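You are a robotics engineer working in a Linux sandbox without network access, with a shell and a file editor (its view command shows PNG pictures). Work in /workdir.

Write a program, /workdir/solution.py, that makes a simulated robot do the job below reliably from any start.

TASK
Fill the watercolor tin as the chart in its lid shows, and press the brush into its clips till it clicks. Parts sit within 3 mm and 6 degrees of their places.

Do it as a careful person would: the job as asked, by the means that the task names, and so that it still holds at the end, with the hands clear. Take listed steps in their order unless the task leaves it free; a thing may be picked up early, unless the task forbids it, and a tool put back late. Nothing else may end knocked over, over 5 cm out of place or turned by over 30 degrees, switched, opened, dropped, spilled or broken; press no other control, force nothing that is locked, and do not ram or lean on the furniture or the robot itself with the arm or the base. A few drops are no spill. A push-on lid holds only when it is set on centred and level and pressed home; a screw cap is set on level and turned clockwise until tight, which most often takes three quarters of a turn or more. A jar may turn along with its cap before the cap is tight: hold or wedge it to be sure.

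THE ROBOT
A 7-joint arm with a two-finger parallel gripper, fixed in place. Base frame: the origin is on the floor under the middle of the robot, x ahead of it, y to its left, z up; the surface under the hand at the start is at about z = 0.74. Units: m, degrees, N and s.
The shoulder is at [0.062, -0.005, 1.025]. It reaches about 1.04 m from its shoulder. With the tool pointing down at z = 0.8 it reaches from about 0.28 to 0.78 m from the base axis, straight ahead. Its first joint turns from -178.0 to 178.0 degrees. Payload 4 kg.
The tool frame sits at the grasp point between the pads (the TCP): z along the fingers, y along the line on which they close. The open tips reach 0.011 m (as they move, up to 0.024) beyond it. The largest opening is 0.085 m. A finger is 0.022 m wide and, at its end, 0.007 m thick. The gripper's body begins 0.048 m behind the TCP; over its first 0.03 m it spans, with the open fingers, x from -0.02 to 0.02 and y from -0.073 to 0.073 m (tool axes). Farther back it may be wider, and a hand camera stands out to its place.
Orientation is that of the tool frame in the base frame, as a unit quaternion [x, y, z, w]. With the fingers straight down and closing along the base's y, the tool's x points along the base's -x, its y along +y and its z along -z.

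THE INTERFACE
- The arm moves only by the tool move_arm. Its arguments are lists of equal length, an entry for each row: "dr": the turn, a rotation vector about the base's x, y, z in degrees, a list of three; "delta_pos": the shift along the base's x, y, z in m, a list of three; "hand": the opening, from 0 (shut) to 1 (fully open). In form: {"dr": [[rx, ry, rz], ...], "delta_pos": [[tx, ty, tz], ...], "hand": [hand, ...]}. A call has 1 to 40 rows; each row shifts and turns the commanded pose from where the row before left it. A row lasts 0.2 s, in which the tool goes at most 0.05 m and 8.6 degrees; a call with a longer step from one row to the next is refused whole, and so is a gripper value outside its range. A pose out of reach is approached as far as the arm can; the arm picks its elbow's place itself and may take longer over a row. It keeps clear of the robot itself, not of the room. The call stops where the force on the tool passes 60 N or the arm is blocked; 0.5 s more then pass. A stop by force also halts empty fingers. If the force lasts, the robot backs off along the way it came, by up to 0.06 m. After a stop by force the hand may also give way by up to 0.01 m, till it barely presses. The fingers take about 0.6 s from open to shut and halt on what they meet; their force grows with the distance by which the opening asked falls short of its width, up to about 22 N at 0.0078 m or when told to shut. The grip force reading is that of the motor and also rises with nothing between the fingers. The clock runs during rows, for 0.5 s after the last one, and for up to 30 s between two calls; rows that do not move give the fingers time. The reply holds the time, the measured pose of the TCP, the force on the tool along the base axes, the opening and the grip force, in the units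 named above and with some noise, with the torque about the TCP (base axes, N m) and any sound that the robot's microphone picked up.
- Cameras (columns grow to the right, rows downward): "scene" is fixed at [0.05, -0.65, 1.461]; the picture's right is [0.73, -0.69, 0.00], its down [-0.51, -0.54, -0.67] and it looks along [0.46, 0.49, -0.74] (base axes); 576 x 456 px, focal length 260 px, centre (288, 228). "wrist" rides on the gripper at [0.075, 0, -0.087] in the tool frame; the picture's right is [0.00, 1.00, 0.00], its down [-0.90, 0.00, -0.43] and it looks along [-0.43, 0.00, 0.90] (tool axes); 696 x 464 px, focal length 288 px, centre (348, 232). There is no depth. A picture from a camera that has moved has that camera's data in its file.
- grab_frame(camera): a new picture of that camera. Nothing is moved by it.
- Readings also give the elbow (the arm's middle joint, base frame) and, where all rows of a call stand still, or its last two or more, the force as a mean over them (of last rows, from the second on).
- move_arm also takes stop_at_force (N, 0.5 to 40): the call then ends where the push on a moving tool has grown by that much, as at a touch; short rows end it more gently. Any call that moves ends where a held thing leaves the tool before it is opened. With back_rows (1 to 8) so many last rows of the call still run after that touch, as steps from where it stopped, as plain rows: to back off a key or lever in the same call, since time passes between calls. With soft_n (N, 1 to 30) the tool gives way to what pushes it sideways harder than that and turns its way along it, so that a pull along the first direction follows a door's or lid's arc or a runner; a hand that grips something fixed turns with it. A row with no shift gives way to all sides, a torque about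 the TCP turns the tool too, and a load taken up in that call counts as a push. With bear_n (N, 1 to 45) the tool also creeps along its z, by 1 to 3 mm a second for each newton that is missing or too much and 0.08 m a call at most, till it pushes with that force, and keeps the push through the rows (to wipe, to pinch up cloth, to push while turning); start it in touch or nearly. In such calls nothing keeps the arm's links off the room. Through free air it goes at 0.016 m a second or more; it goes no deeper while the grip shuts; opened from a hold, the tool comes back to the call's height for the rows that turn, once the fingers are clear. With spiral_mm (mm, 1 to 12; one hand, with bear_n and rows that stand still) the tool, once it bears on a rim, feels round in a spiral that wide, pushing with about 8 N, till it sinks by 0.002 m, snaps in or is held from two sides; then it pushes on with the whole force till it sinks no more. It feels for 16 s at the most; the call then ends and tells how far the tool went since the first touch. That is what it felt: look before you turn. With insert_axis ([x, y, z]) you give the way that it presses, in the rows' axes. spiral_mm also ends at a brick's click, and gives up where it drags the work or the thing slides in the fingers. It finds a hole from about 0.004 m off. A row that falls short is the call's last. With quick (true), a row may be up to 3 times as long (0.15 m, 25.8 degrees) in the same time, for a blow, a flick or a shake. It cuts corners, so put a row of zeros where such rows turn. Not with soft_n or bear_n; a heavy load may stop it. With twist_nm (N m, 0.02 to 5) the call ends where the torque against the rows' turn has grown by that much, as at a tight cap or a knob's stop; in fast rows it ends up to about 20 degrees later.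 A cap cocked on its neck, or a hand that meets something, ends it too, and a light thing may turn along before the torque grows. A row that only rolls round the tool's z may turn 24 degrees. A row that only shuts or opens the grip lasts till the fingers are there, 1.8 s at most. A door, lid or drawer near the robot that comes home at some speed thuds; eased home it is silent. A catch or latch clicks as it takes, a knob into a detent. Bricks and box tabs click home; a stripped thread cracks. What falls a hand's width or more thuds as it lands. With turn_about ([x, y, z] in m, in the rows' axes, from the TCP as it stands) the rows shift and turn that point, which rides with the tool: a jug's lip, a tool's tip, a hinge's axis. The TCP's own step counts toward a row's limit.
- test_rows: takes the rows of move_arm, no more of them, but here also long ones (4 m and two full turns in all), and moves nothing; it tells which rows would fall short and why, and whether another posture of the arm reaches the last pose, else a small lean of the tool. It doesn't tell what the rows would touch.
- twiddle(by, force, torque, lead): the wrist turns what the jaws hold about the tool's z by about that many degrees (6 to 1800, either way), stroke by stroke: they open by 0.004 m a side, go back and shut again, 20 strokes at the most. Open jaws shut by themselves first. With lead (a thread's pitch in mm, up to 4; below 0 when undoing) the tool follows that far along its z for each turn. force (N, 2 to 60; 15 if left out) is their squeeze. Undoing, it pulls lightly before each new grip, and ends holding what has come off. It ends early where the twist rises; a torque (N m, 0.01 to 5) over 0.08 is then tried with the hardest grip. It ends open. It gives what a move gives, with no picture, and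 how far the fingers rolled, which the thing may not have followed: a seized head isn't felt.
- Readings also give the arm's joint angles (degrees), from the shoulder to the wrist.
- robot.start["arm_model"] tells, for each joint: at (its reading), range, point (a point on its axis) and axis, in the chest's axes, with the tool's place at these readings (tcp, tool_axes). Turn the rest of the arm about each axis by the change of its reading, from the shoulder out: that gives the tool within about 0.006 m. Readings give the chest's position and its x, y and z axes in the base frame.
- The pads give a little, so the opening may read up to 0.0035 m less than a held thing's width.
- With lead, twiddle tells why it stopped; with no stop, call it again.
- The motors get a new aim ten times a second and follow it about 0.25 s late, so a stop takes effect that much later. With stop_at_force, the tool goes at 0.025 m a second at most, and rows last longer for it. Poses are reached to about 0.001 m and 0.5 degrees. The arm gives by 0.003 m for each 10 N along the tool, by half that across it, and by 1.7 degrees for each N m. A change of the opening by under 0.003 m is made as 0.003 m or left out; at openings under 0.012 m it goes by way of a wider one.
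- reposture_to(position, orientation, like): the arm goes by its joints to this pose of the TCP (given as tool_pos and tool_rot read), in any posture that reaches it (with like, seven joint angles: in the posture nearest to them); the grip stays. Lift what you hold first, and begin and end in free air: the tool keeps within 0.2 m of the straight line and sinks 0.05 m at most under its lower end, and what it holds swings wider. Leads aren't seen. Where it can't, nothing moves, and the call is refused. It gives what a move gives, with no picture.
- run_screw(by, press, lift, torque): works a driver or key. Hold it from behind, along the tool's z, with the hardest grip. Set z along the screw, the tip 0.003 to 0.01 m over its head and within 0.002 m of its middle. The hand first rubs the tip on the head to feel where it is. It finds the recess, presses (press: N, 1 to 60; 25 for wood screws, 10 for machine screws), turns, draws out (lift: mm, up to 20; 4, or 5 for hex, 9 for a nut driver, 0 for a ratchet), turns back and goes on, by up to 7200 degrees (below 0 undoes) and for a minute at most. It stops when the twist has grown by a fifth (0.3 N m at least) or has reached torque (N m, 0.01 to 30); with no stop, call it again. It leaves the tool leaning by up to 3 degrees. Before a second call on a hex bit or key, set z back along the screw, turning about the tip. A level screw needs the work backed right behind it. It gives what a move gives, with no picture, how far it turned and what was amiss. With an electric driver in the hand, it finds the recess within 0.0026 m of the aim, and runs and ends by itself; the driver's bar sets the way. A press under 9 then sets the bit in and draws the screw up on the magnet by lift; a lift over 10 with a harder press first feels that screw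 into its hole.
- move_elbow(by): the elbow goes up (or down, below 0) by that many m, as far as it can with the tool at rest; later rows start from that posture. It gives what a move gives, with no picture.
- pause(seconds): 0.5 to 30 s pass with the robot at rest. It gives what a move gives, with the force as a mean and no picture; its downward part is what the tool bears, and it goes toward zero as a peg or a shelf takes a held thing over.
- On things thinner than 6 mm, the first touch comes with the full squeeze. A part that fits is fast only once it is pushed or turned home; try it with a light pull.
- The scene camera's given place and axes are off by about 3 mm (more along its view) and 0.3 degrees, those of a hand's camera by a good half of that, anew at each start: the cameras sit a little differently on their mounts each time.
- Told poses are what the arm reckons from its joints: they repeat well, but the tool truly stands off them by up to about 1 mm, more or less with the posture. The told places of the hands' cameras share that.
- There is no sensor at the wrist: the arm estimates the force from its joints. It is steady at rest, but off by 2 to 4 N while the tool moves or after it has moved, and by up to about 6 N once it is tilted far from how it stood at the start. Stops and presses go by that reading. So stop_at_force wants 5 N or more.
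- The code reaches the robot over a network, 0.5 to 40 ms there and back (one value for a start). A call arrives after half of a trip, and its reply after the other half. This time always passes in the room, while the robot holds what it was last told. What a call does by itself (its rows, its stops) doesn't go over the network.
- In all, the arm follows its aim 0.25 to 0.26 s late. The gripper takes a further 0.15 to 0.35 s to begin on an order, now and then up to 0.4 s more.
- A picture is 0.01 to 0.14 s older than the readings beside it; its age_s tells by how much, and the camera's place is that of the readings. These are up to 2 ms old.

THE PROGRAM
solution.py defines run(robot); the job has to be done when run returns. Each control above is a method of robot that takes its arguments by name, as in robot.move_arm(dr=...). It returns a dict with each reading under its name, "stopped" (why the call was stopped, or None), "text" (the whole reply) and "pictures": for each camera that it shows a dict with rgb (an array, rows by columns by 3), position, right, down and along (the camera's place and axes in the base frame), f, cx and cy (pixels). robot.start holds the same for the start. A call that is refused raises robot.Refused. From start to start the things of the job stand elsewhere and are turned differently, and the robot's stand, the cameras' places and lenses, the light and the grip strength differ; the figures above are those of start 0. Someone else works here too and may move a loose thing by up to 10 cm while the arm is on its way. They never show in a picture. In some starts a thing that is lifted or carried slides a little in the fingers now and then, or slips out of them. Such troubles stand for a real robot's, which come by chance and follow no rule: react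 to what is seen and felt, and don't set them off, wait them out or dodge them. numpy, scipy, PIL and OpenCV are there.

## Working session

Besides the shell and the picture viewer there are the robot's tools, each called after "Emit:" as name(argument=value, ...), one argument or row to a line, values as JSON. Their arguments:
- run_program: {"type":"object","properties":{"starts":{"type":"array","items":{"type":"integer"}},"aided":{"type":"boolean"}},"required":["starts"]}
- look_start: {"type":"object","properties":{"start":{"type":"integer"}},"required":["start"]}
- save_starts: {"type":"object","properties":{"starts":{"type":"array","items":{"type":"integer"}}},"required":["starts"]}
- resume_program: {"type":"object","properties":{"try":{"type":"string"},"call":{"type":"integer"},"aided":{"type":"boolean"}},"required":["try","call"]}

Start 0 reads:
t: 0.0
tool_pos: [0.3829, 0.2351, 0.9875]
tool_rot: [0.0, 1.0, 0.0, 0.0]
force: [0.0, 0.0, 0.0]
torque: [0.0, 0.0, 0.0]
finger_gap: 0.0851
grasp_force: 0.1
joint angles: [18.2, 17.5, -23.1, 98.6, 7.4, 65.4, 136.5]
elbow: [0.1799, 0.0331, 1.4269]
chest position: [-0.0002, 0.0002, 1.0247]
chest axes: [[1.0, -0.0002, 0.0], [0.0002, 1.0, 0.0], [0.0, 0.0, 1.0]]
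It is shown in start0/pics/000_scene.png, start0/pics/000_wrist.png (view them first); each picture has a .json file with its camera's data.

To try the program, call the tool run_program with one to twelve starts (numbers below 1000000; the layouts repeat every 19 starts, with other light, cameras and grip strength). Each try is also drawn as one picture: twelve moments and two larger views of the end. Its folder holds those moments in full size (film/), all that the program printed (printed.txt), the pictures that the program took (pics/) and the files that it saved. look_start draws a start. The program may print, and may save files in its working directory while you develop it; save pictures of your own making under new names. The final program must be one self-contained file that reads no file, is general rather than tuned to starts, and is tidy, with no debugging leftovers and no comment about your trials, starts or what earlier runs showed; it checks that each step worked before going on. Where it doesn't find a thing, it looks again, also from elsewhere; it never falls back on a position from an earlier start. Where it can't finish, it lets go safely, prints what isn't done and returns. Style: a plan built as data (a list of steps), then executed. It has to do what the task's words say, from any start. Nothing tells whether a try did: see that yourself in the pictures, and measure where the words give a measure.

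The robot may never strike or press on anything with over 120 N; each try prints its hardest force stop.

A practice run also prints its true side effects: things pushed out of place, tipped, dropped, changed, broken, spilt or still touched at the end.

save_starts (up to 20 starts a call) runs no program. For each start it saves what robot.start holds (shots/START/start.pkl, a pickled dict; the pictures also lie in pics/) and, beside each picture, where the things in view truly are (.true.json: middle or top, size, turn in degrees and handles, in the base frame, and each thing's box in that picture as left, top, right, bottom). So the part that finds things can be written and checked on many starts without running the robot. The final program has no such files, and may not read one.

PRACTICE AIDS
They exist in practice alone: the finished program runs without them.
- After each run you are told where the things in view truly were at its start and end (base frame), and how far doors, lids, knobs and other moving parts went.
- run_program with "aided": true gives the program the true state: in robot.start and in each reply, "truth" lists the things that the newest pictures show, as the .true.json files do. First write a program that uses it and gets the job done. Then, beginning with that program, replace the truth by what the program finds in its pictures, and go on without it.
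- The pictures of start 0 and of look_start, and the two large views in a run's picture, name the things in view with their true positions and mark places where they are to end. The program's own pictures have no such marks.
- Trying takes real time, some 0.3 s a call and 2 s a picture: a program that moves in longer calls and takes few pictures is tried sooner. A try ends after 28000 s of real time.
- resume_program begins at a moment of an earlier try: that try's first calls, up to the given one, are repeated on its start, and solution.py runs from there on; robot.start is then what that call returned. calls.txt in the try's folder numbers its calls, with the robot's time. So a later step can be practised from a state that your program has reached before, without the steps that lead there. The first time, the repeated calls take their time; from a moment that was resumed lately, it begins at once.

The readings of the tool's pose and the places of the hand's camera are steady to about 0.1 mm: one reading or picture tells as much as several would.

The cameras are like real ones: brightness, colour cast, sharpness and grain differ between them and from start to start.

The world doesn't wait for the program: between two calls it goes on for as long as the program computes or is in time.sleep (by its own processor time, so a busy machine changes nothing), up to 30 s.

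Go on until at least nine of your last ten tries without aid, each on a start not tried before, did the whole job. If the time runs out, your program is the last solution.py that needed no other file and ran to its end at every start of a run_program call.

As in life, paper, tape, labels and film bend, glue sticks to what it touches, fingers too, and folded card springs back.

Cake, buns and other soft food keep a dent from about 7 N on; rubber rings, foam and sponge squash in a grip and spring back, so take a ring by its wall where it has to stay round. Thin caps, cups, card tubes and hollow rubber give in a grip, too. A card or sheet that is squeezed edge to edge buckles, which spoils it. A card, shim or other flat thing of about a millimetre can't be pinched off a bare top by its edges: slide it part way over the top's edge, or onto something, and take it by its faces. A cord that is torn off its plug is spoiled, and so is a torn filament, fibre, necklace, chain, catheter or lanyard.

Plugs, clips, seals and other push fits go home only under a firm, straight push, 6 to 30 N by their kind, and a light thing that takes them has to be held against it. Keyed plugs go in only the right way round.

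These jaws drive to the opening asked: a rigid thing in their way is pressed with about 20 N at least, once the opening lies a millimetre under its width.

```bash
cd /workdir; ls -laR . | head -50; cat start0/pics/*.json; nproc; python3 -V
```

```text
.:
total 16
drwxr-xr-x  4 agent agent 4096 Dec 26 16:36 .
drwxr-xr-x 22 root  root  4096 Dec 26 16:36 ..
drwxr-xr-x  2 agent agent 4096 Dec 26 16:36 pics
drwxr-xr-x  3 agent agent 4096 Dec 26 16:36 start0

./pics:
total 8
drwxr-xr-x 2 agent agent 4096 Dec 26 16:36 .
drwxr-xr-x 4 agent agent 4096 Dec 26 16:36 ..

./start0:
total 12
drwxr-xr-x 3 agent agent 4096 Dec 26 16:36 .
drwxr-xr-x 4 agent agent 4096 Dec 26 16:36 ..
drwxr-xr-x 2 agent agent 4096 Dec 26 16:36 pics

./start0/pics:
total 800
drwxr-xr-x 2 agent agent   4096 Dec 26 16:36 .
drwxr-xr-x 3 agent agent   4096 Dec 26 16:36 ..
-rw-r--r-- 1 agent agent    193 Jan  1  1970 000_scene.json
-rw-r--r-- 1 agent agent 360336 Jan  1  1970 000_scene.png
-rw-r--r-- 1 agent agent    196 Jan  1  1970 000_wrist.json
-rw-r--r-- 1 agent agent 439325 Jan  1  1970 000_wrist.png
{"position": [0.05, -0.65, 1.461], "right": [0.7266, -0.687, 0.0], "down": [-0.5102, -0.5395, -0.6698], "along": [0.4602, 0.4867, -0.7425], "f": 260.1, "cx": 288.0, "cy": 228.0, "age_s": 0.033}{"position": [0.3078, 0.2356, 1.0758], "right": [-0.0001, 1.0, -0.001], "down": [0.9027, 0.0005, 0.4302], "along": [0.4302, -0.0009, -0.9027], "f": 288.2, "cx": 348.0, "cy": 232.0, "age_s": 0.024}2
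Python 3.13.15
```

View /workdir/start0/pics/000_scene.png

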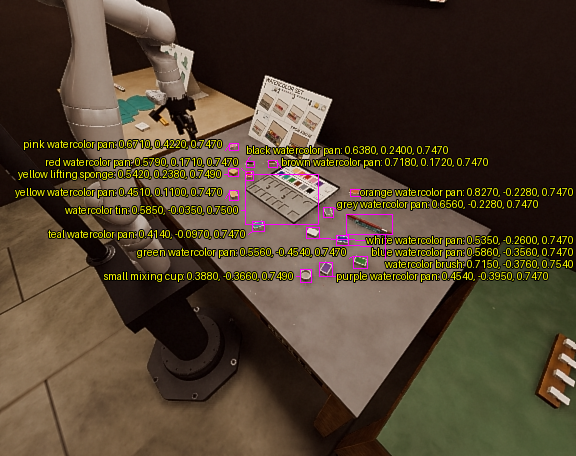

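View /workdir/start0/pics/000_wrist.png

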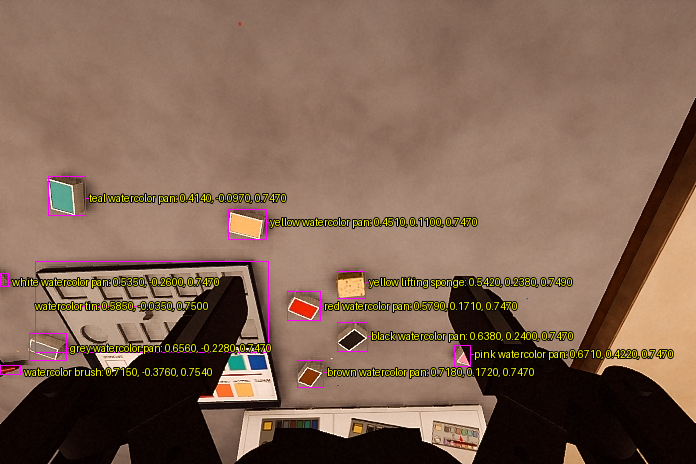

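Emit:
save_starts(
  starts=[0,1,2,3,4,5,6,7,8,9,10,11,12,13,14,15,16,17,18],
)

```text
shots/0: start.pkl, pics/000_scene.true.json, pics/000_wrist.true.json
shots/1: start.pkl, pics/000_scene.true.json, pics/000_wrist.true.json
shots/2: start.pkl, pics/000_scene.true.json, pics/000_wrist.true.json
shots/3: start.pkl, pics/000_scene.true.json, pics/000_wrist.true.json
shots/4: start.pkl, pics/000_scene.true.json, pics/000_wrist.true.json
shots/5: start.pkl, pics/000_scene.true.json, pics/000_wrist.true.json
shots/6: start.pkl, pics/000_scene.true.json, pics/000_wrist.true.json
shots/7: start.pkl, pics/000_scene.true.json, pics/000_wrist.true.json
shots/8: start.pkl, pics/000_scene.true.json, pics/000_wrist.true.json
shots/9: start.pkl, pics/000_scene.true.json, pics/000_wrist.true.json
shots/10: start.pkl, pics/000_scene.true.json, pics/000_wrist.true.json
shots/11: start.pkl, pics/000_scene.true.json, pics/000_wrist.true.json
shots/12: start.pkl, pics/000_scene.true.json, pics/000_wrist.true.json
shots/13: start.pkl, pics/000_scene.true.json, pics/000_wrist.true.json
shots/14: start.pkl, pics/000_scene.true.json, pics/000_wrist.true.json
shots/15: start.pkl, pics/000_scene.true.json, pics/000_wrist.true.json
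shots/16: start.pkl, pics/000_scene.true.json, pics/000_wrist.true.json
shots/17: start.pkl, pics/000_scene.true.json, pics/000_wrist.true.json
shots/18: start.pkl, pics/000_scene.true.json, pics/000_wrist.true.json
```

Emit:
look_start(
  start=1,
)

```text
t: 0.0
tool_pos: [0.4791, 0.2579, 1.0371]
tool_rot: [0.0, 1.0, 0.001, 0.002]
force: [0.0, 0.0, 0.0]
torque: [0.0, 0.0, 0.0]
finger_gap: 0.0852
grasp_force: 0.1
joint angles: [18.6, 27.3, -21.4, 74.3, 9.8, 79.9, 140.5]
elbow: [0.2432, 0.0549, 1.3999]
chest position: [-0.0002, -0.0, 1.0249]
chest axes: [[1.0, -0.0002, 0.0], [0.0002, 1.0, 0.0], [0.0, 0.0, 1.0]]
pictures: runs/002_start1/pics/000_scene.png, runs/002_start1/pics/000_wrist.png
```

```bash
cd /workdir; cat shots/0/pics/000_scene.true.json; echo; cat shots/0/pics/000_wrist.true.json; ls shots/0/pics; python3 -c "
import pickle
s=pickle.load(open('shots/0/start.pkl','rb'))
for k,v in s.items():
    if k!='pictures': print(k,v)
print({k:{a:(b if a!='rgb' else b.shape) for a,b in v.items()} for k,v in s['pictures'].items()})
"
```

```text
{"time_s": 0.0, "things": [{"name": "watercolor tin", "centre": [0.585, -0.035, 0.75], "size": [0.286, 0.144, 0.021], "yaw": -88.0, "tilt": 0, "foot_top_z": [0.74, 0.761], "box": [245, 174, 318, 224]}, {"name": "teal watercolor pan", "centre": [0.414, -0.097, 0.747], "size": [0.026, 0.038, 0.015], "yaw": 72.0, "tilt": 0, "foot_top_z": [0.74, 0.755], "box": [252, 221, 264, 231]}, {"name": "red watercolor pan", "centre": [0.579, 0.171, 0.747], "size": [0.026, 0.038, 0.015], "yaw": 151.0, "tilt": 0, "foot_top_z": [0.74, 0.755], "box": [245, 171, 253, 180]}, {"name": "black watercolor pan", "centre": [0.638, 0.24, 0.747], "size": [0.026, 0.038, 0.015], "yaw": -134.0, "tilt": 0, "foot_top_z": [0.74, 0.755], "box": [246, 161, 254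, 167]}, {"name": "yellow watercolor pan", "centre": [0.451, 0.11, 0.747], "size": [0.026, 0.038, 0.015], "yaw": -16.0, "tilt": 0, "foot_top_z": [0.74, 0.755], "box": [229, 190, 238, 200]}, {"name": "pink watercolor pan", "centre": [0.671, 0.422, 0.747], "size": [0.026, 0.038, 0.015], "yaw": -110.0, "tilt": 0, "foot_top_z": [0.74, 0.755], "box": [229, 143, 238, 150]}, {"name": "brown watercolor pan", "centre": [0.718, 0.172, 0.747], "size": [0.026, 0.038, 0.015], "yaw": -120.0, "tilt": 0, "foot_top_z": [0.74, 0.755], "box": [268, 160, 277, 167]}, {"name": "green watercolor pan", "centre": [0.556, -0.454, 0.747], "size": [0.026, 0.038, 0.015], "yaw": 20.0, "tilt": 0, "foot_top_z": [0.74, 0.755], "box": [353, 256, 367, 268]}, {"name": "white watercolor pan", "centre": [0.535, -0.26, 0.747], "size": [0.026, 0.038, 0.015], "yaw": 19.0, "tilt": 0, "foot_top_z": [0.74, 0.755], "box": [306, 227, 319, 238]}, {"name": "purple watercolor pan", "centre": [0.454, -0.395, 0.747], "size": [0.026, 0.038, 0.015], "yaw": -76.0, "tilt": 0, "foot_top_z": [0.74, 0.755], "box": [319, 262, 332, 276]}, {"name": "orange watercolor pan", "centre": [0.827, -0.228, 0.747], "size": [0.026, 0.038, 0.015], "yaw": -141.0, "tilt": 0, "foot_top_z": [0.74, 0.755], "box": [350, 189, 360, 196]}, {"name": "grey watercolor pan", "centre": [0.656, -0.228, 0.747], "size": [0.026, 0.038, 0.015], "yaw": -32.0, "tilt": 0, "foot_top_z": [0.74, 0.755], "box": [323, 207, 333, 217]}, {"name": "blue watercolor pan", "centre": [0.586, -0.356, 0.747], "size": [0.026, 0.038, 0.015], "yaw": 36.0, "tilt": 0, "foot_top_z": [0.74, 0.755], "box": [336, 235, 348, 245]}, {"name": "small mixing cup", "centre": [0.388, -0.366, 0.749], "size": [0.036, 0.036, 0.018], "yaw": -96.0, "tilt": 0, "foot_top_z": [0.74, 0.758], "box": [300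, 269, 311, 282]}, {"name": "yellow lifting sponge", "centre": [0.542, 0.238, 0.749], "size": [0.036, 0.03, 0.018], "yaw": 97.0, "tilt": 0, "foot_top_z": [0.74, 0.758], "box": [228, 168, 238, 176]}, {"name": "watercolor brush", "centre": [0.715, -0.376, 0.754], "size": [0.18, 0.01, 0.01], "yaw": -77.0, "tilt": 11, "foot_top_z": [0.748, 0.76], "box": [346, 214, 392, 234]}]}
{"time_s": 0.0, "things": [{"name": "watercolor tin", "centre": [0.585, -0.035, 0.75], "size": [0.286, 0.144, 0.021], "yaw": -88.0, "tilt": 0, "foot_top_z": [0.74, 0.761], "box": [35, 261, 268, 352]}, {"name": "teal watercolor pan", "centre": [0.414, -0.097, 0.747], "size": [0.026, 0.038, 0.015], "yaw": 72.0, "tilt": 0, "foot_top_z": [0.74, 0.755], "box": [48, 176, 85, 215]}, {"name": "red watercolor pan", "centre": [0.579, 0.171, 0.747], "size": [0.026, 0.038, 0.015], "yaw": 151.0, "tilt": 0, "foot_top_z": [0.74, 0.755], "box": [287, 291, 320, 320]}, {"name": "black watercolor pan", "centre": [0.638, 0.24, 0.747], "size": [0.026, 0.038, 0.015], "yaw": -134.0, "tilt": 0, "foot_top_z": [0.74, 0.755], "box": [337, 322, 367, 351]}, {"name": "yellow watercolor pan", "centre": [0.451, 0.11, 0.747], "size": [0.026, 0.038, 0.015], "yaw": -16.0, "tilt": 0, "foot_top_z": [0.74, 0.755], "box": [228, 209, 266, 239]}, {"name": "pink watercolor pan", "centre": [0.671, 0.422, 0.747], "size": [0.026, 0.038, 0.015], "yaw": -110.0, "tilt": 0, "foot_top_z": [0.74, 0.755], "box": [454, 345, 470, 366]}, {"name": "brown watercolor pan", "centre": [0.718, 0.172, 0.747], "size": [0.026, 0.038, 0.015], "yaw": -120.0, "tilt": 0, "foot_top_z": [0.74, 0.755], "box": [297, 360, 323, 387]}, {"name": "green watercolor pan", "centre": [0.556, -0.454, 0.747], "size": [0.026, 0.038, 0.015], "yaw": 20.0, "tilt": 0, "foot_top_z": [0.74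, 0.755]}, {"name": "white watercolor pan", "centre": [0.535, -0.26, 0.747], "size": [0.026, 0.038, 0.015], "yaw": 19.0, "tilt": 0, "foot_top_z": [0.74, 0.755], "box": [0, 273, 8, 286]}, {"name": "purple watercolor pan", "centre": [0.454, -0.395, 0.747], "size": [0.026, 0.038, 0.015], "yaw": -76.0, "tilt": 0, "foot_top_z": [0.74, 0.755]}, {"name": "orange watercolor pan", "centre": [0.827, -0.228, 0.747], "size": [0.026, 0.038, 0.015], "yaw": -141.0, "tilt": 0, "foot_top_z": [0.74, 0.755]}, {"name": "grey watercolor pan", "centre": [0.656, -0.228, 0.747], "size": [0.026, 0.038, 0.015], "yaw": -32.0, "tilt": 0, "foot_top_z": [0.74, 0.755], "box": [29, 333, 66, 360]}, {"name": "blue watercolor pan", "centre": [0.586, -0.356, 0.747], "size": [0.026, 0.038, 0.015], "yaw": 36.0, "tilt": 0, "foot_top_z": [0.74, 0.755]}, {"name": "small mixing cup", "centre": [0.388, -0.366, 0.749], "size": [0.036, 0.036, 0.018], "yaw": -96.0, "tilt": 0, "foot_top_z": [0.74, 0.758]}, {"name": "yellow lifting sponge", "centre": [0.542, 0.238, 0.749], "size": [0.036, 0.03, 0.018], "yaw": 97.0, "tilt": 0, "foot_top_z": [0.74, 0.758], "box": [337, 271, 365, 298]}, {"name": "watercolor brush", "centre": [0.715, -0.376, 0.754], "size": [0.18, 0.01, 0.01], "yaw": -77.0, "tilt": 11, "foot_top_z": [0.748, 0.76], "box": [0, 365, 20, 374]}]}000_scene.json
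000_scene.png
000_scene.true.json
000_wrist.json
000_wrist.png
000_wrist.true.json
stopped None
text t: 0.0
tool_pos: [0.3829, 0.2351, 0.9875]
tool_rot: [0.0, 1.0, 0.0, 0.0]
force: [0.0, 0.0, 0.0]
torque: [0.0, 0.0, 0.0]
finger_gap: 0.0851
grasp_force: 0.1
joint angles: [18.2, 17.5, -23.1, 98.6, 7.4, 65.4, 136.5]
elbow: [0.1799, 0.0331, 1.4269]
chest position: [-0.0002, 0.0002, 1.0247]
chest axes: [[1.0, -0.0002, 0.0], [0.0002, 1.0, 0.0], [0.0, 0.0, 1.0]]
t 0.0
tool_pos [0.3829, 0.2351, 0.9875]
tool_rot [0.0, 1.0, 0.0, 0.0]
force [0.0, 0.0, 0.0]
torque [0.0, 0.0, 0.0]
finger_gap 0.0851
grasp_force 0.1
joint angles [18.2, 17.5, -23.1, 98.6, 7.4, 65.4, 136.5]
elbow [0.1799, 0.0331, 1.4269]
chest position [-0.0002, 0.0002, 1.0247]
chest axes [[1.0, -0.0002, 0.0], [0.0002, 1.0, 0.0], [0.0, 0.0, 1.0]]
arm_model {'at': [18.2, 17.49, -23.11, 98.61, 7.44, 65.41, 136.54], 'range': [[-175.0, 175.0], [-126.0, 126.0], [-175.0, 175.0], [2.0, 145.0], [-175.0, 175.0], [-117.0, 117.0], [-175.0, 175.0]], 'point': [[0.06, 0.0, -0.1284], [0.0617, -0.0051, 0.0], [0.1237, 0.0086, 0.2007], [0.1797, 0.0332, 0.4021], [0.3132, 0.1684, 0.3161], [0.383, 0.2348, 0.272], [0.3828, 0.2349, 0.1046]], 'axis': [[0.0, 0.0, 1.0], [-0.3123, 0.95, 0.0], [-0.2855, -0.0939, -0.9538], [-0.6429, 0.7568, 0.118], [-0.66, -0.6255, 0.4161], [-0.6879, 0.7259, 0.0002], [0.0001, -0.0002, 1.0]], 'slides': [False, False, False, False, False, False, False], 'tcp': [0.3828, 0.2349, -0.0375], 'tool_axes': [[-1.0, -0.0001, 0.0001], [-0.0001, 1.0, 0.0002], [-0.0001, 0.0002, -1.0]]}
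{'scene': {'position': array([ 0.05 , -0.65 ,  1.461]), 'right': array([ 0.7266, -0.687 ,  0.    ]), 'down': array([-0.5102, -0.5395, -0.6698]), 'along': array([ 0.4602,  0.4867, -0.7425]), 'f': 260.1, 'cx': 288.0, 'cy': 228.0, 'age_s': 0.033, 'rgb': (456, 576, 3)}, 'wrist': {'position': array([0.3078, 0.2356, 1.0758]), 'right': array([-1.e-04,  1.e+00, -1.e-03]), 'down': array([9.027e-01, 5.000e-04, 4.302e-01]), 'along': array([ 4.302e-01, -9.000e-04, -9.027e-01]), 'f': 288.2, 'cx': 348.0, 'cy': 232.0, 'age_s': 0.024, 'rgb': (464, 696, 3)}}
```

View /workdir/runs/002_start1/pics/000_scene.png

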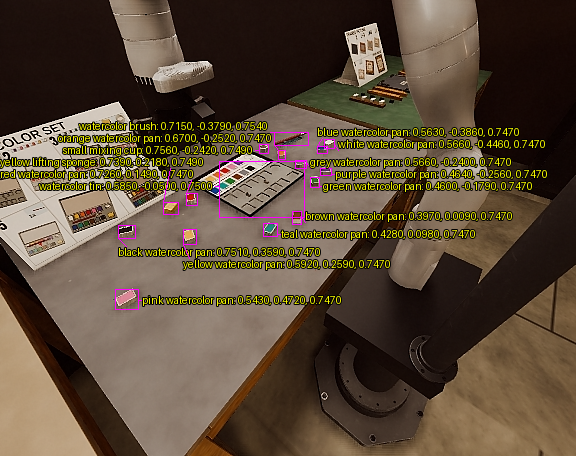

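View /workdir/runs/002_start1/pics/000_wrist.png

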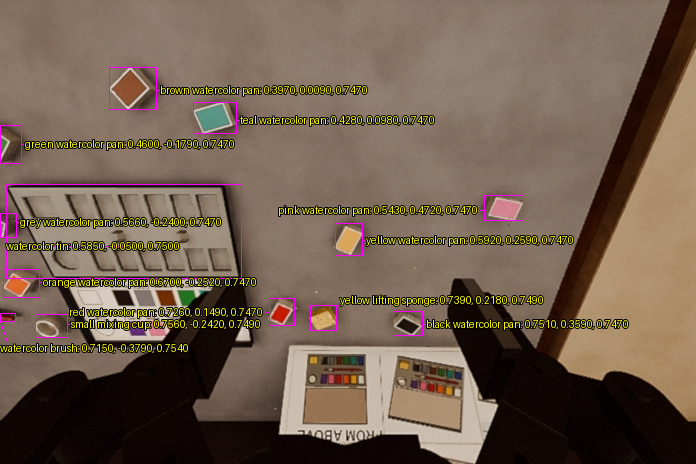

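```bash
cd /workdir; mkdir -p tmp; cat > tmp/mont.py <<'E'
import pickle, numpy as np, cv2, json
from PIL import Image
for cam in ['scene','wrist']:
    ims=[]
    for i in range(19):
        s=pickle.load(open(f'shots/{i}/start.pkl','rb'))
        im=s['pictures'][cam]['rgb'].copy()
        cv2.putText(im,str(i),(5,25),0,0.9,(0,255,0),2)
        ims.append(im)
    ims.append(ims[0]*0)
    for k in range(0,20,6):
        g=ims[k:k+6]
        while len(g)<6: g.append(ims[0]*0)
        Image.fromarray(np.vstack([np.hstack(g[:3]),np.hstack(g[3:])])).save(f'tmp/m_{cam}_{k}.png')
for i in range(19):
    s=pickle.load(open(f'shots/{i}/start.pkl','rb'))
    t=json.load(open(f'shots/{i}/pics/000_scene.true.json'))['things']
    d={x['name']:x for x in t}
    tin=d['watercolor tin'];b=d.get('watercolor brush')
    print(i,s['tool_pos'],s['chest position'],s['pictures']['scene']['position'],s['pictures']['wrist']['f'],len(t),tin['centre'],tin['size'],tin['yaw'],b and (b['centre'],b['yaw'],b['tilt'],b['size']))
E
python3 tmp/mont.py
```

```text
0 [0.3829, 0.2351, 0.9875] [-0.0002, 0.0002, 1.0247] [ 0.05  -0.65   1.461] 288.2 16 [0.585, -0.035, 0.75] [0.286, 0.144, 0.021] -88.0 ([0.715, -0.376, 0.754], -77.0, 11, [0.18, 0.01, 0.01])
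1 [0.4791, 0.2579, 1.0371] [-0.0002, -0.0, 1.0249] [0.05  0.5   1.301] 288.2 16 [0.585, -0.05, 0.75] [0.286, 0.144, 0.021] -90.0 ([0.715, -0.379, 0.754], -105.0, 11, [0.18, 0.01, 0.01])
2 [0.2652, 0.4091, 1.0604] [0.0, -0.0002, 1.0248] [ 0.05  -0.65   1.301] 288.2 15 [0.597, 0.182, 0.75] [0.286, 0.144, 0.021] -87.0 ([0.723, -0.125, 0.754], -89.0, 11, [0.18, 0.01, 0.01])
3 [0.476, -0.0144, 1.0418] [-0.0001, -0.0, 1.0248] [0.05  0.5   1.301] 288.2 16 [0.598, 0.038, 0.75] [0.286, 0.144, 0.021] -82.0 ([0.729, -0.297, 0.754], -78.0, 11, [0.18, 0.01, 0.01])
4 [0.4897, 0.2144, 1.0094] [-0.0001, -0.0001, 1.0248] [0.22  0.65  1.301] 288.2 16 [0.61, 0.247, 0.75] [0.286, 0.144, 0.021] -88.0 ([0.763, -0.051, 0.754], -120.0, 11, [0.18, 0.01, 0.01])
5 [0.4914, -0.2323, 1.0676] [-0.0002, -0.0, 1.0248] [0.05  0.5   1.301] 288.2 16 [0.498, 0.068, 0.75] [0.286, 0.144, 0.021] 93.0 ([0.71, -0.265, 0.754], -81.0, 11, [0.18, 0.01, 0.01])
6 [0.4491, 0.0975, 1.0501] [-0.0001, -0.0001, 1.0249] [ 0.05  -0.5    1.301] 288.2 16 [0.6, 0.067, 0.75] [0.286, 0.144, 0.021] -81.0 ([0.754, -0.194, 0.754], -106.0, 11, [0.18, 0.01, 0.01])
7 [0.3748, 0.3603, 0.9989] [0.0001, -0.0, 1.0249] [0.4   0.65  1.301] 288.2 16 [0.587, 0.114, 0.75] [0.286, 0.144, 0.021] -172.0 ([0.755, -0.2, 0.754], -76.0, 11, [0.18, 0.01, 0.01])
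8 [0.4422, -0.1261, 1.0842] [-0.0001, 0.0, 1.0248] [0.22  0.65  1.301] 288.2 16 [0.631, 0.09, 0.75] [0.286, 0.144, 0.021] -101.0 ([0.704, -0.245, 0.754], -75.0, 11, [0.18, 0.01, 0.01])
9 [0.2999, 0.2938, 1.0385] [0.0, -0.0001, 1.0251] [ 0.4   -0.5    1.301] 288.2 16 [0.597, 0.169, 0.75] [0.286, 0.144, 0.021] -90.0 ([0.725, -0.124, 0.754], -87.0, 11, [0.18, 0.01, 0.01])
10 [0.3034, -0.3458, 1.0377] [-0.0001, 0.0002, 1.0246] [ 0.4   -0.5    1.461] 288.2 16 [0.588, -0.054, 0.75] [0.286, 0.144, 0.021] -87.0 ([0.71, -0.365, 0.754], -98.0, 11, [0.18, 0.01, 0.01])
11 [0.4819, -0.2516, 0.9946] [-0.0002, 0.0001, 1.0248] [0.4   0.5   1.461] 288.2 16 [0.464, 0.049, 0.75] [0.286, 0.144, 0.021] -9.0 ([0.688, -0.208, 0.754], -102.0, 11, [0.18, 0.01, 0.01])
12 [0.4755, -0.113, 1.0659] [-0.0002, -0.0001, 1.0248] [ 0.05  -0.65   1.301] 288.2 16 [0.454, -0.069, 0.75] [0.286, 0.144, 0.021] 150.0 ([0.699, -0.294, 0.754], -79.0, 11, [0.18, 0.01, 0.01])
13 [0.5103, -0.1869, 1.0064] [-0.0003, -0.0001, 1.0249] [ 0.05  -0.65   1.461] 288.2 16 [0.613, 0.101, 0.75] [0.286, 0.144, 0.021] -83.0 ([0.607, -0.19, 0.754], -107.0, 11, [0.18, 0.01, 0.01])
14 [0.4368, 0.2874, 1.0171] [0.0, 0.0001, 1.0248] [ 0.05  -0.5    1.461] 288.2 16 [0.585, 0.2, 0.75] [0.286, 0.144, 0.021] -90.0 ([0.724, -0.15, 0.754], -96.0, 11, [0.18, 0.01, 0.01])
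15 [0.5109, -0.1112, 1.0593] [0.0, -0.0002, 1.0246] [0.4   0.5   1.301] 288.2 16 [0.553, 0.069, 0.75] [0.286, 0.144, 0.021] 174.0 ([0.72, -0.265, 0.754], -89.0, 11, [0.18, 0.01, 0.01])
16 [0.455, 0.067, 1.0542] [0.0002, -0.0, 1.0248] [ 0.22  -0.5    1.301] 288.2 16 [0.563, 0.079, 0.75] [0.286, 0.144, 0.021] 111.0 ([0.699, -0.224, 0.754], -88.0, 11, [0.18, 0.01, 0.01])
17 [0.4583, -0.293, 1.0798] [-0.0002, -0.0001, 1.0247] [ 0.05  -0.65   1.301] 288.2 16 [0.595, 0.067, 0.75] [0.286, 0.144, 0.021] -90.0 ([0.67, -0.258, 0.754], -113.0, 11, [0.18, 0.01, 0.01])
18 [0.3101, 0.3399, 1.0729] [-0.0002, -0.0002, 1.0247] [ 0.22  -0.65   1.301] 288.2 16 [0.561, 0.089, 0.75] [0.286, 0.144, 0.021] -110.0 ([0.688, -0.215, 0.754], -62.0, 11, [0.18, 0.01, 0.01])
```

View /workdir/tmp/m_scene_0.png

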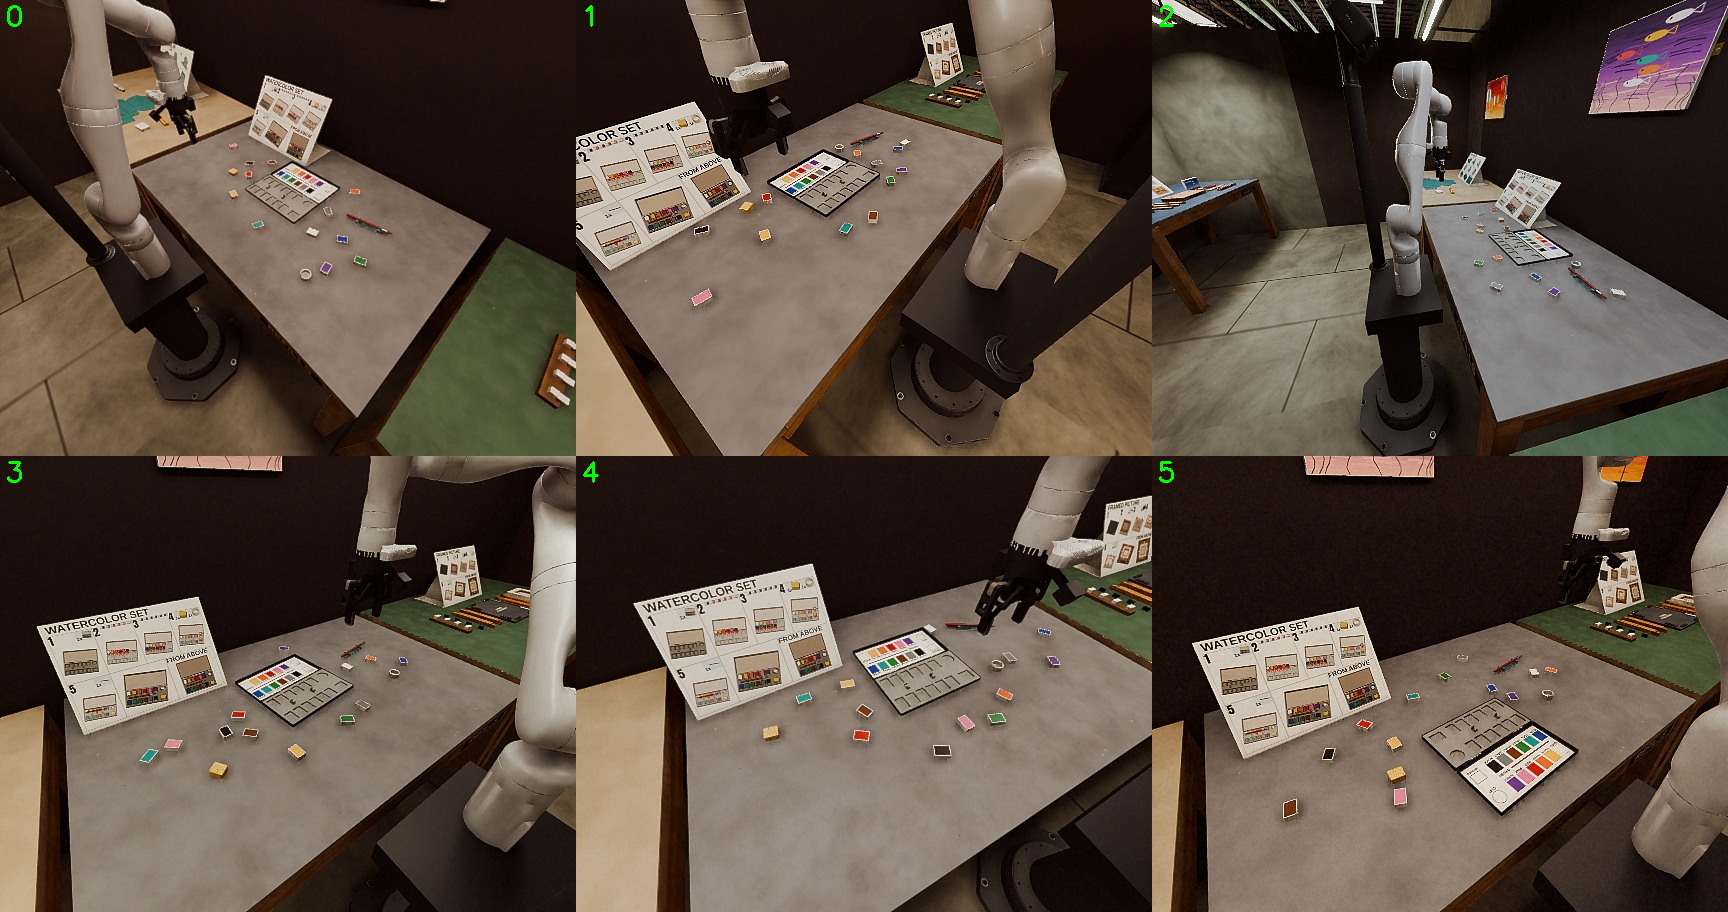

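View /workdir/tmp/m_scene_6.png

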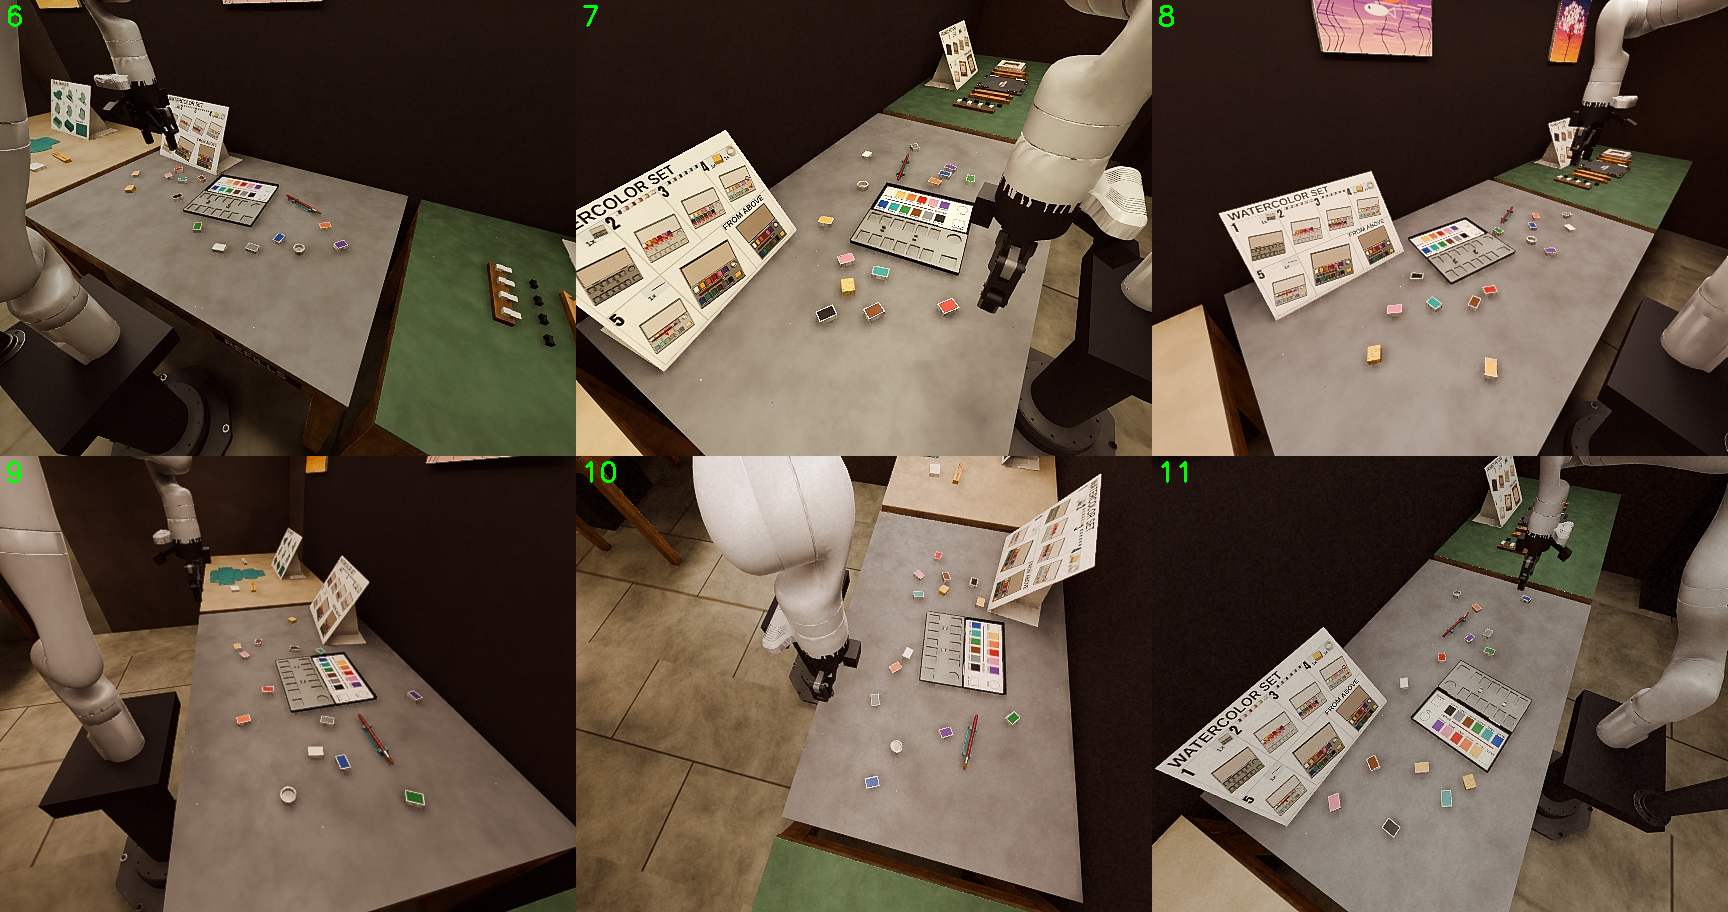

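View /workdir/tmp/m_scene_12.png

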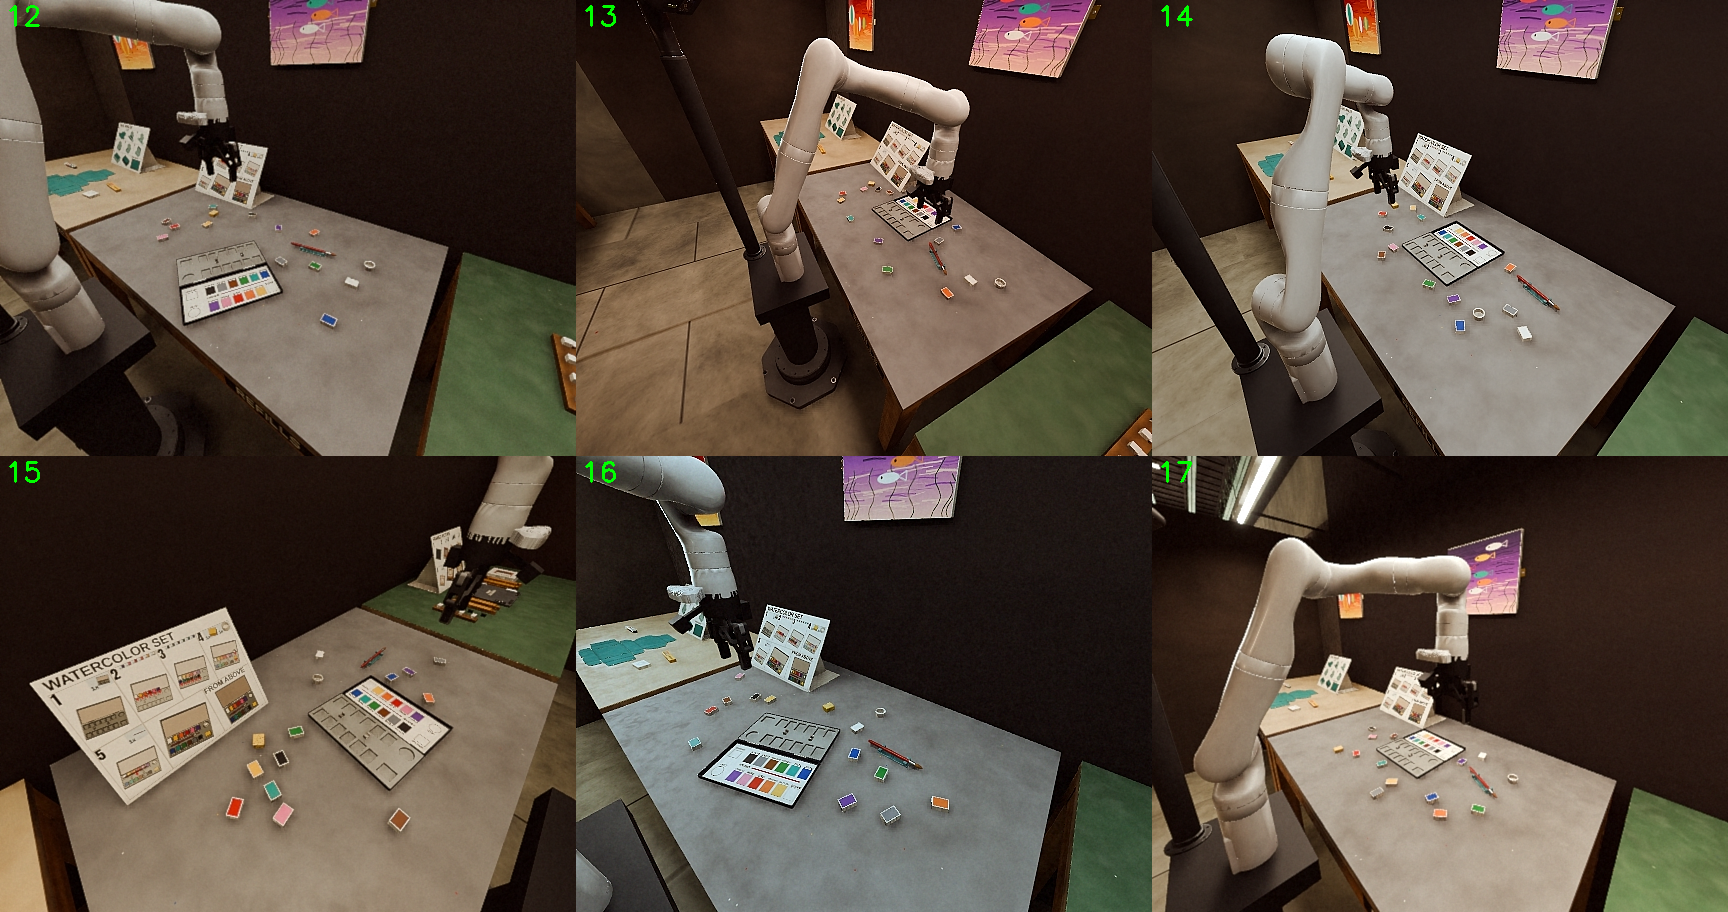

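View /workdir/tmp/m_wrist_0.png

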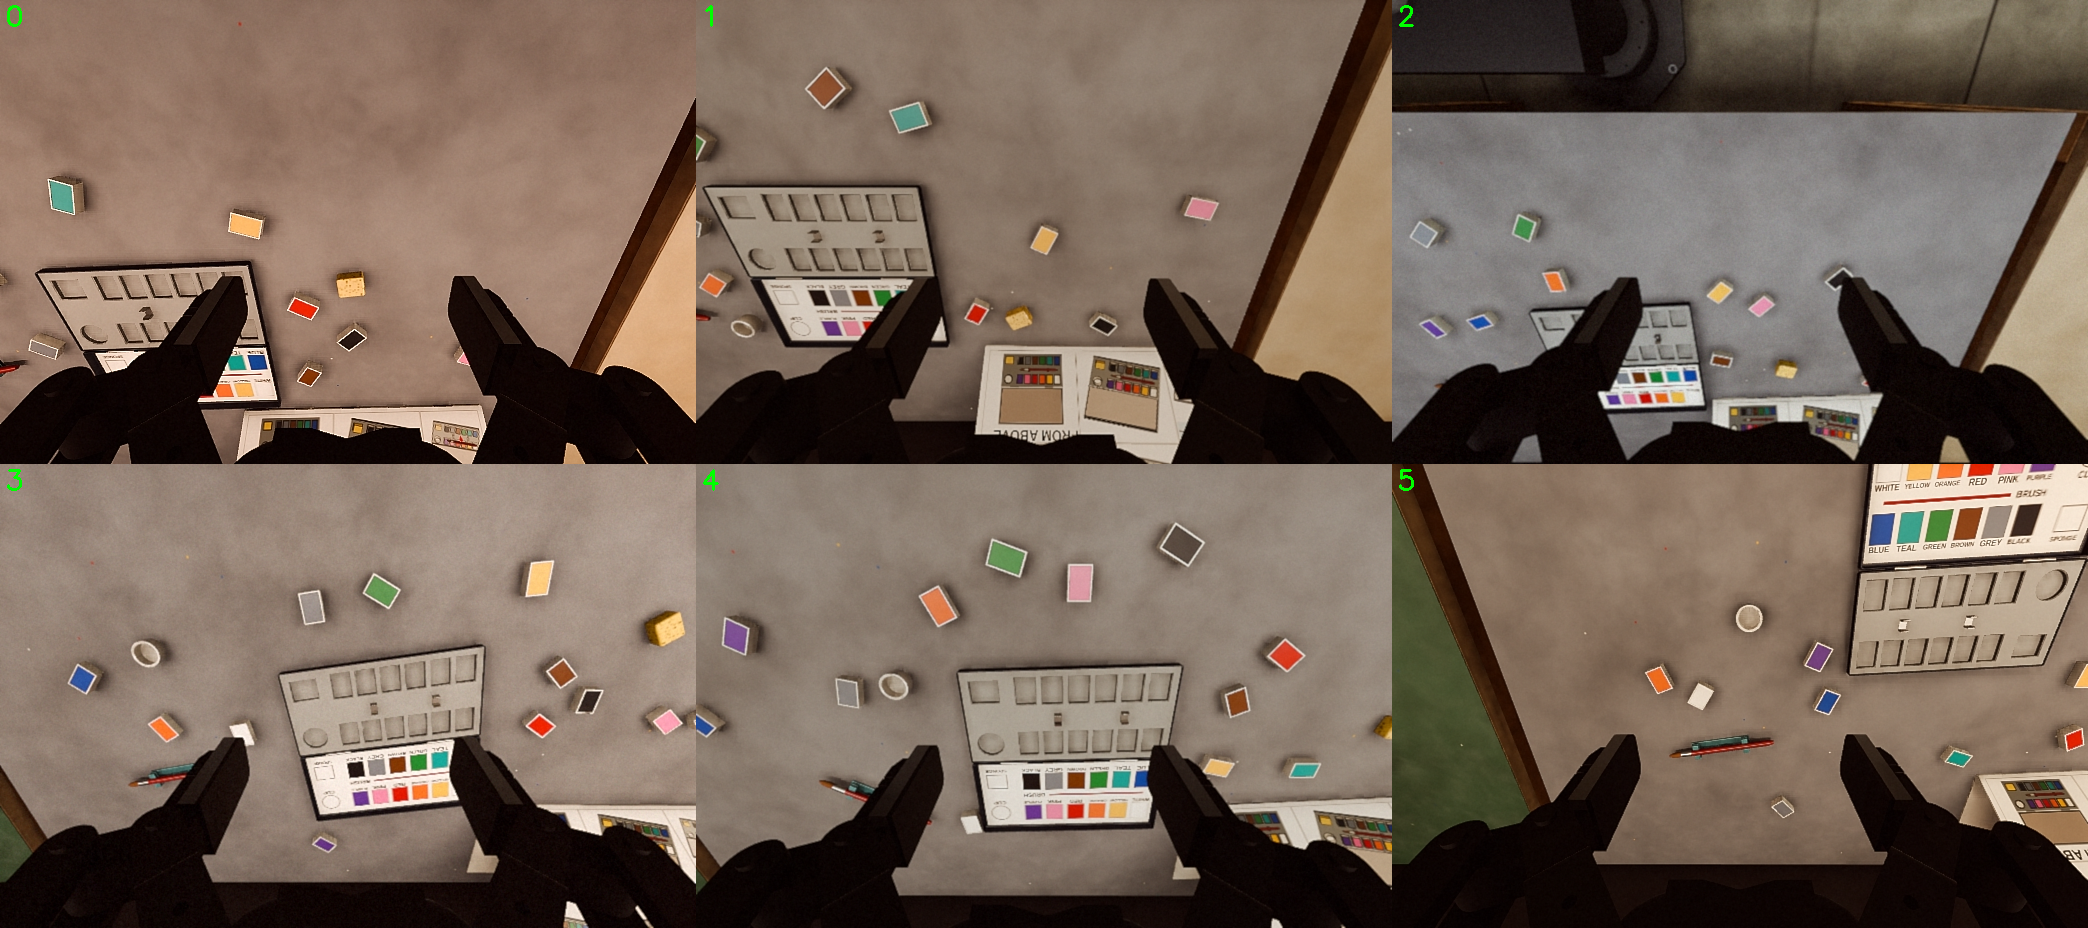

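```bash
cd /workdir; cat > lib0.py <<'E'
import numpy as np, math, pickle
from scipy.spatial.transform import Rotation as Rot
DOWN=np.array([[-1.,0,0],[0,1,0],[0,0,-1]])
def Rz(a): return Rot.from_euler('z',a,degrees=True).as_matrix()
def Ry(a): return Rot.from_euler('y',a,degrees=True).as_matrix()
def ori(yaw,tilt=0): return Rz(yaw)@Ry(tilt)@DOWN
class Arm:
    def __init__(s,robot):
        s.r=robot; s.last=robot.start; s.hand=min(1,robot.start['finger_gap']/0.085)
        s.p=np.array(robot.start['tool_pos']); s.R=Rot.from_quat(robot.start['tool_rot']).as_matrix()
        s.n=0
    def upd(s,o):
        s.last=o; s.p=np.array(o['tool_pos']); s.R=Rot.from_quat(o['tool_rot']).as_matrix()
        return o
    def go(s,p,R=None,hand=None,step=0.04,**kw):
        R=s.R if R is None else R
        if hand is not None: s.hand=hand
        d=np.array(p)-s.p; rv=Rot.from_matrix(R@s.R.T).as_rotvec(degrees=True)
        n=max(1,math.ceil(np.linalg.norm(d)/step),math.ceil(np.linalg.norm(rv)/8))
        o=s.r.move_arm(dr=[list(rv/n)]*n,delta_pos=[list(d/n)]*n,hand=[s.hand]*n,**kw)
        s.upd(o)
        print('go',np.round(p,4),'err',np.round((s.p-p)*1000,1),'rot',np.round(Rot.from_matrix(R@s.R.T).as_rotvec(degrees=True),2),o['stopped'],list(o['pictures']),o['joint angles'],o['force'],o['finger_gap'],o['t'])
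        return o
    def pic(s,name,cam='wrist'):
        o=s.r.grab_frame(camera=cam)
        pickle.dump(o,open(f'{name}.pkl','wb'))
        return o
E
cat lib0.py > solution.py; cat >> solution.py <<'E'
def run(robot):
    a=Arm(robot)
    T={t['name']:t for t in robot.start['truth']}
    print(T['watercolor tin'], T['watercolor brush'])
    c=np.array(T['watercolor tin']['centre'])
    def cam_at(cp,yaw,tilt):
        R=ori(yaw,tilt); a.go(np.array(cp)-R@np.array([0.075,0,-0.087]),R)
    cam_at([c[0]+0.03,c[1],1.0],0,20); o=a.pic('tin0'); print(o['text'])
    print(a.last['text'])
    cam_at([c[0]-0.03,c[1],0.91],0,10); a.pic('tin1')
    cam_at([c[0]+0.1,c[1],0.91],0,10); a.pic('tin2')
    cam_at([c[0]-0.06,c[1]+0.03,0.88],0,0); a.pic('tin3')
    b=np.array(T['watercolor brush']['centre'])
    cam_at([b[0]-0.02,b[1],0.9],0,10); a.pic('brush0')
    cam_at([b[0]-0.09,b[1],0.88],0,-10); a.pic('brush1')
    cam_at([0.55,0.2,1.05],0,-20); a.pic('card0')
    cam_at([0.62,0.25,1.0],0,-30); a.pic('card1')
E
```

```text
(no output)
```

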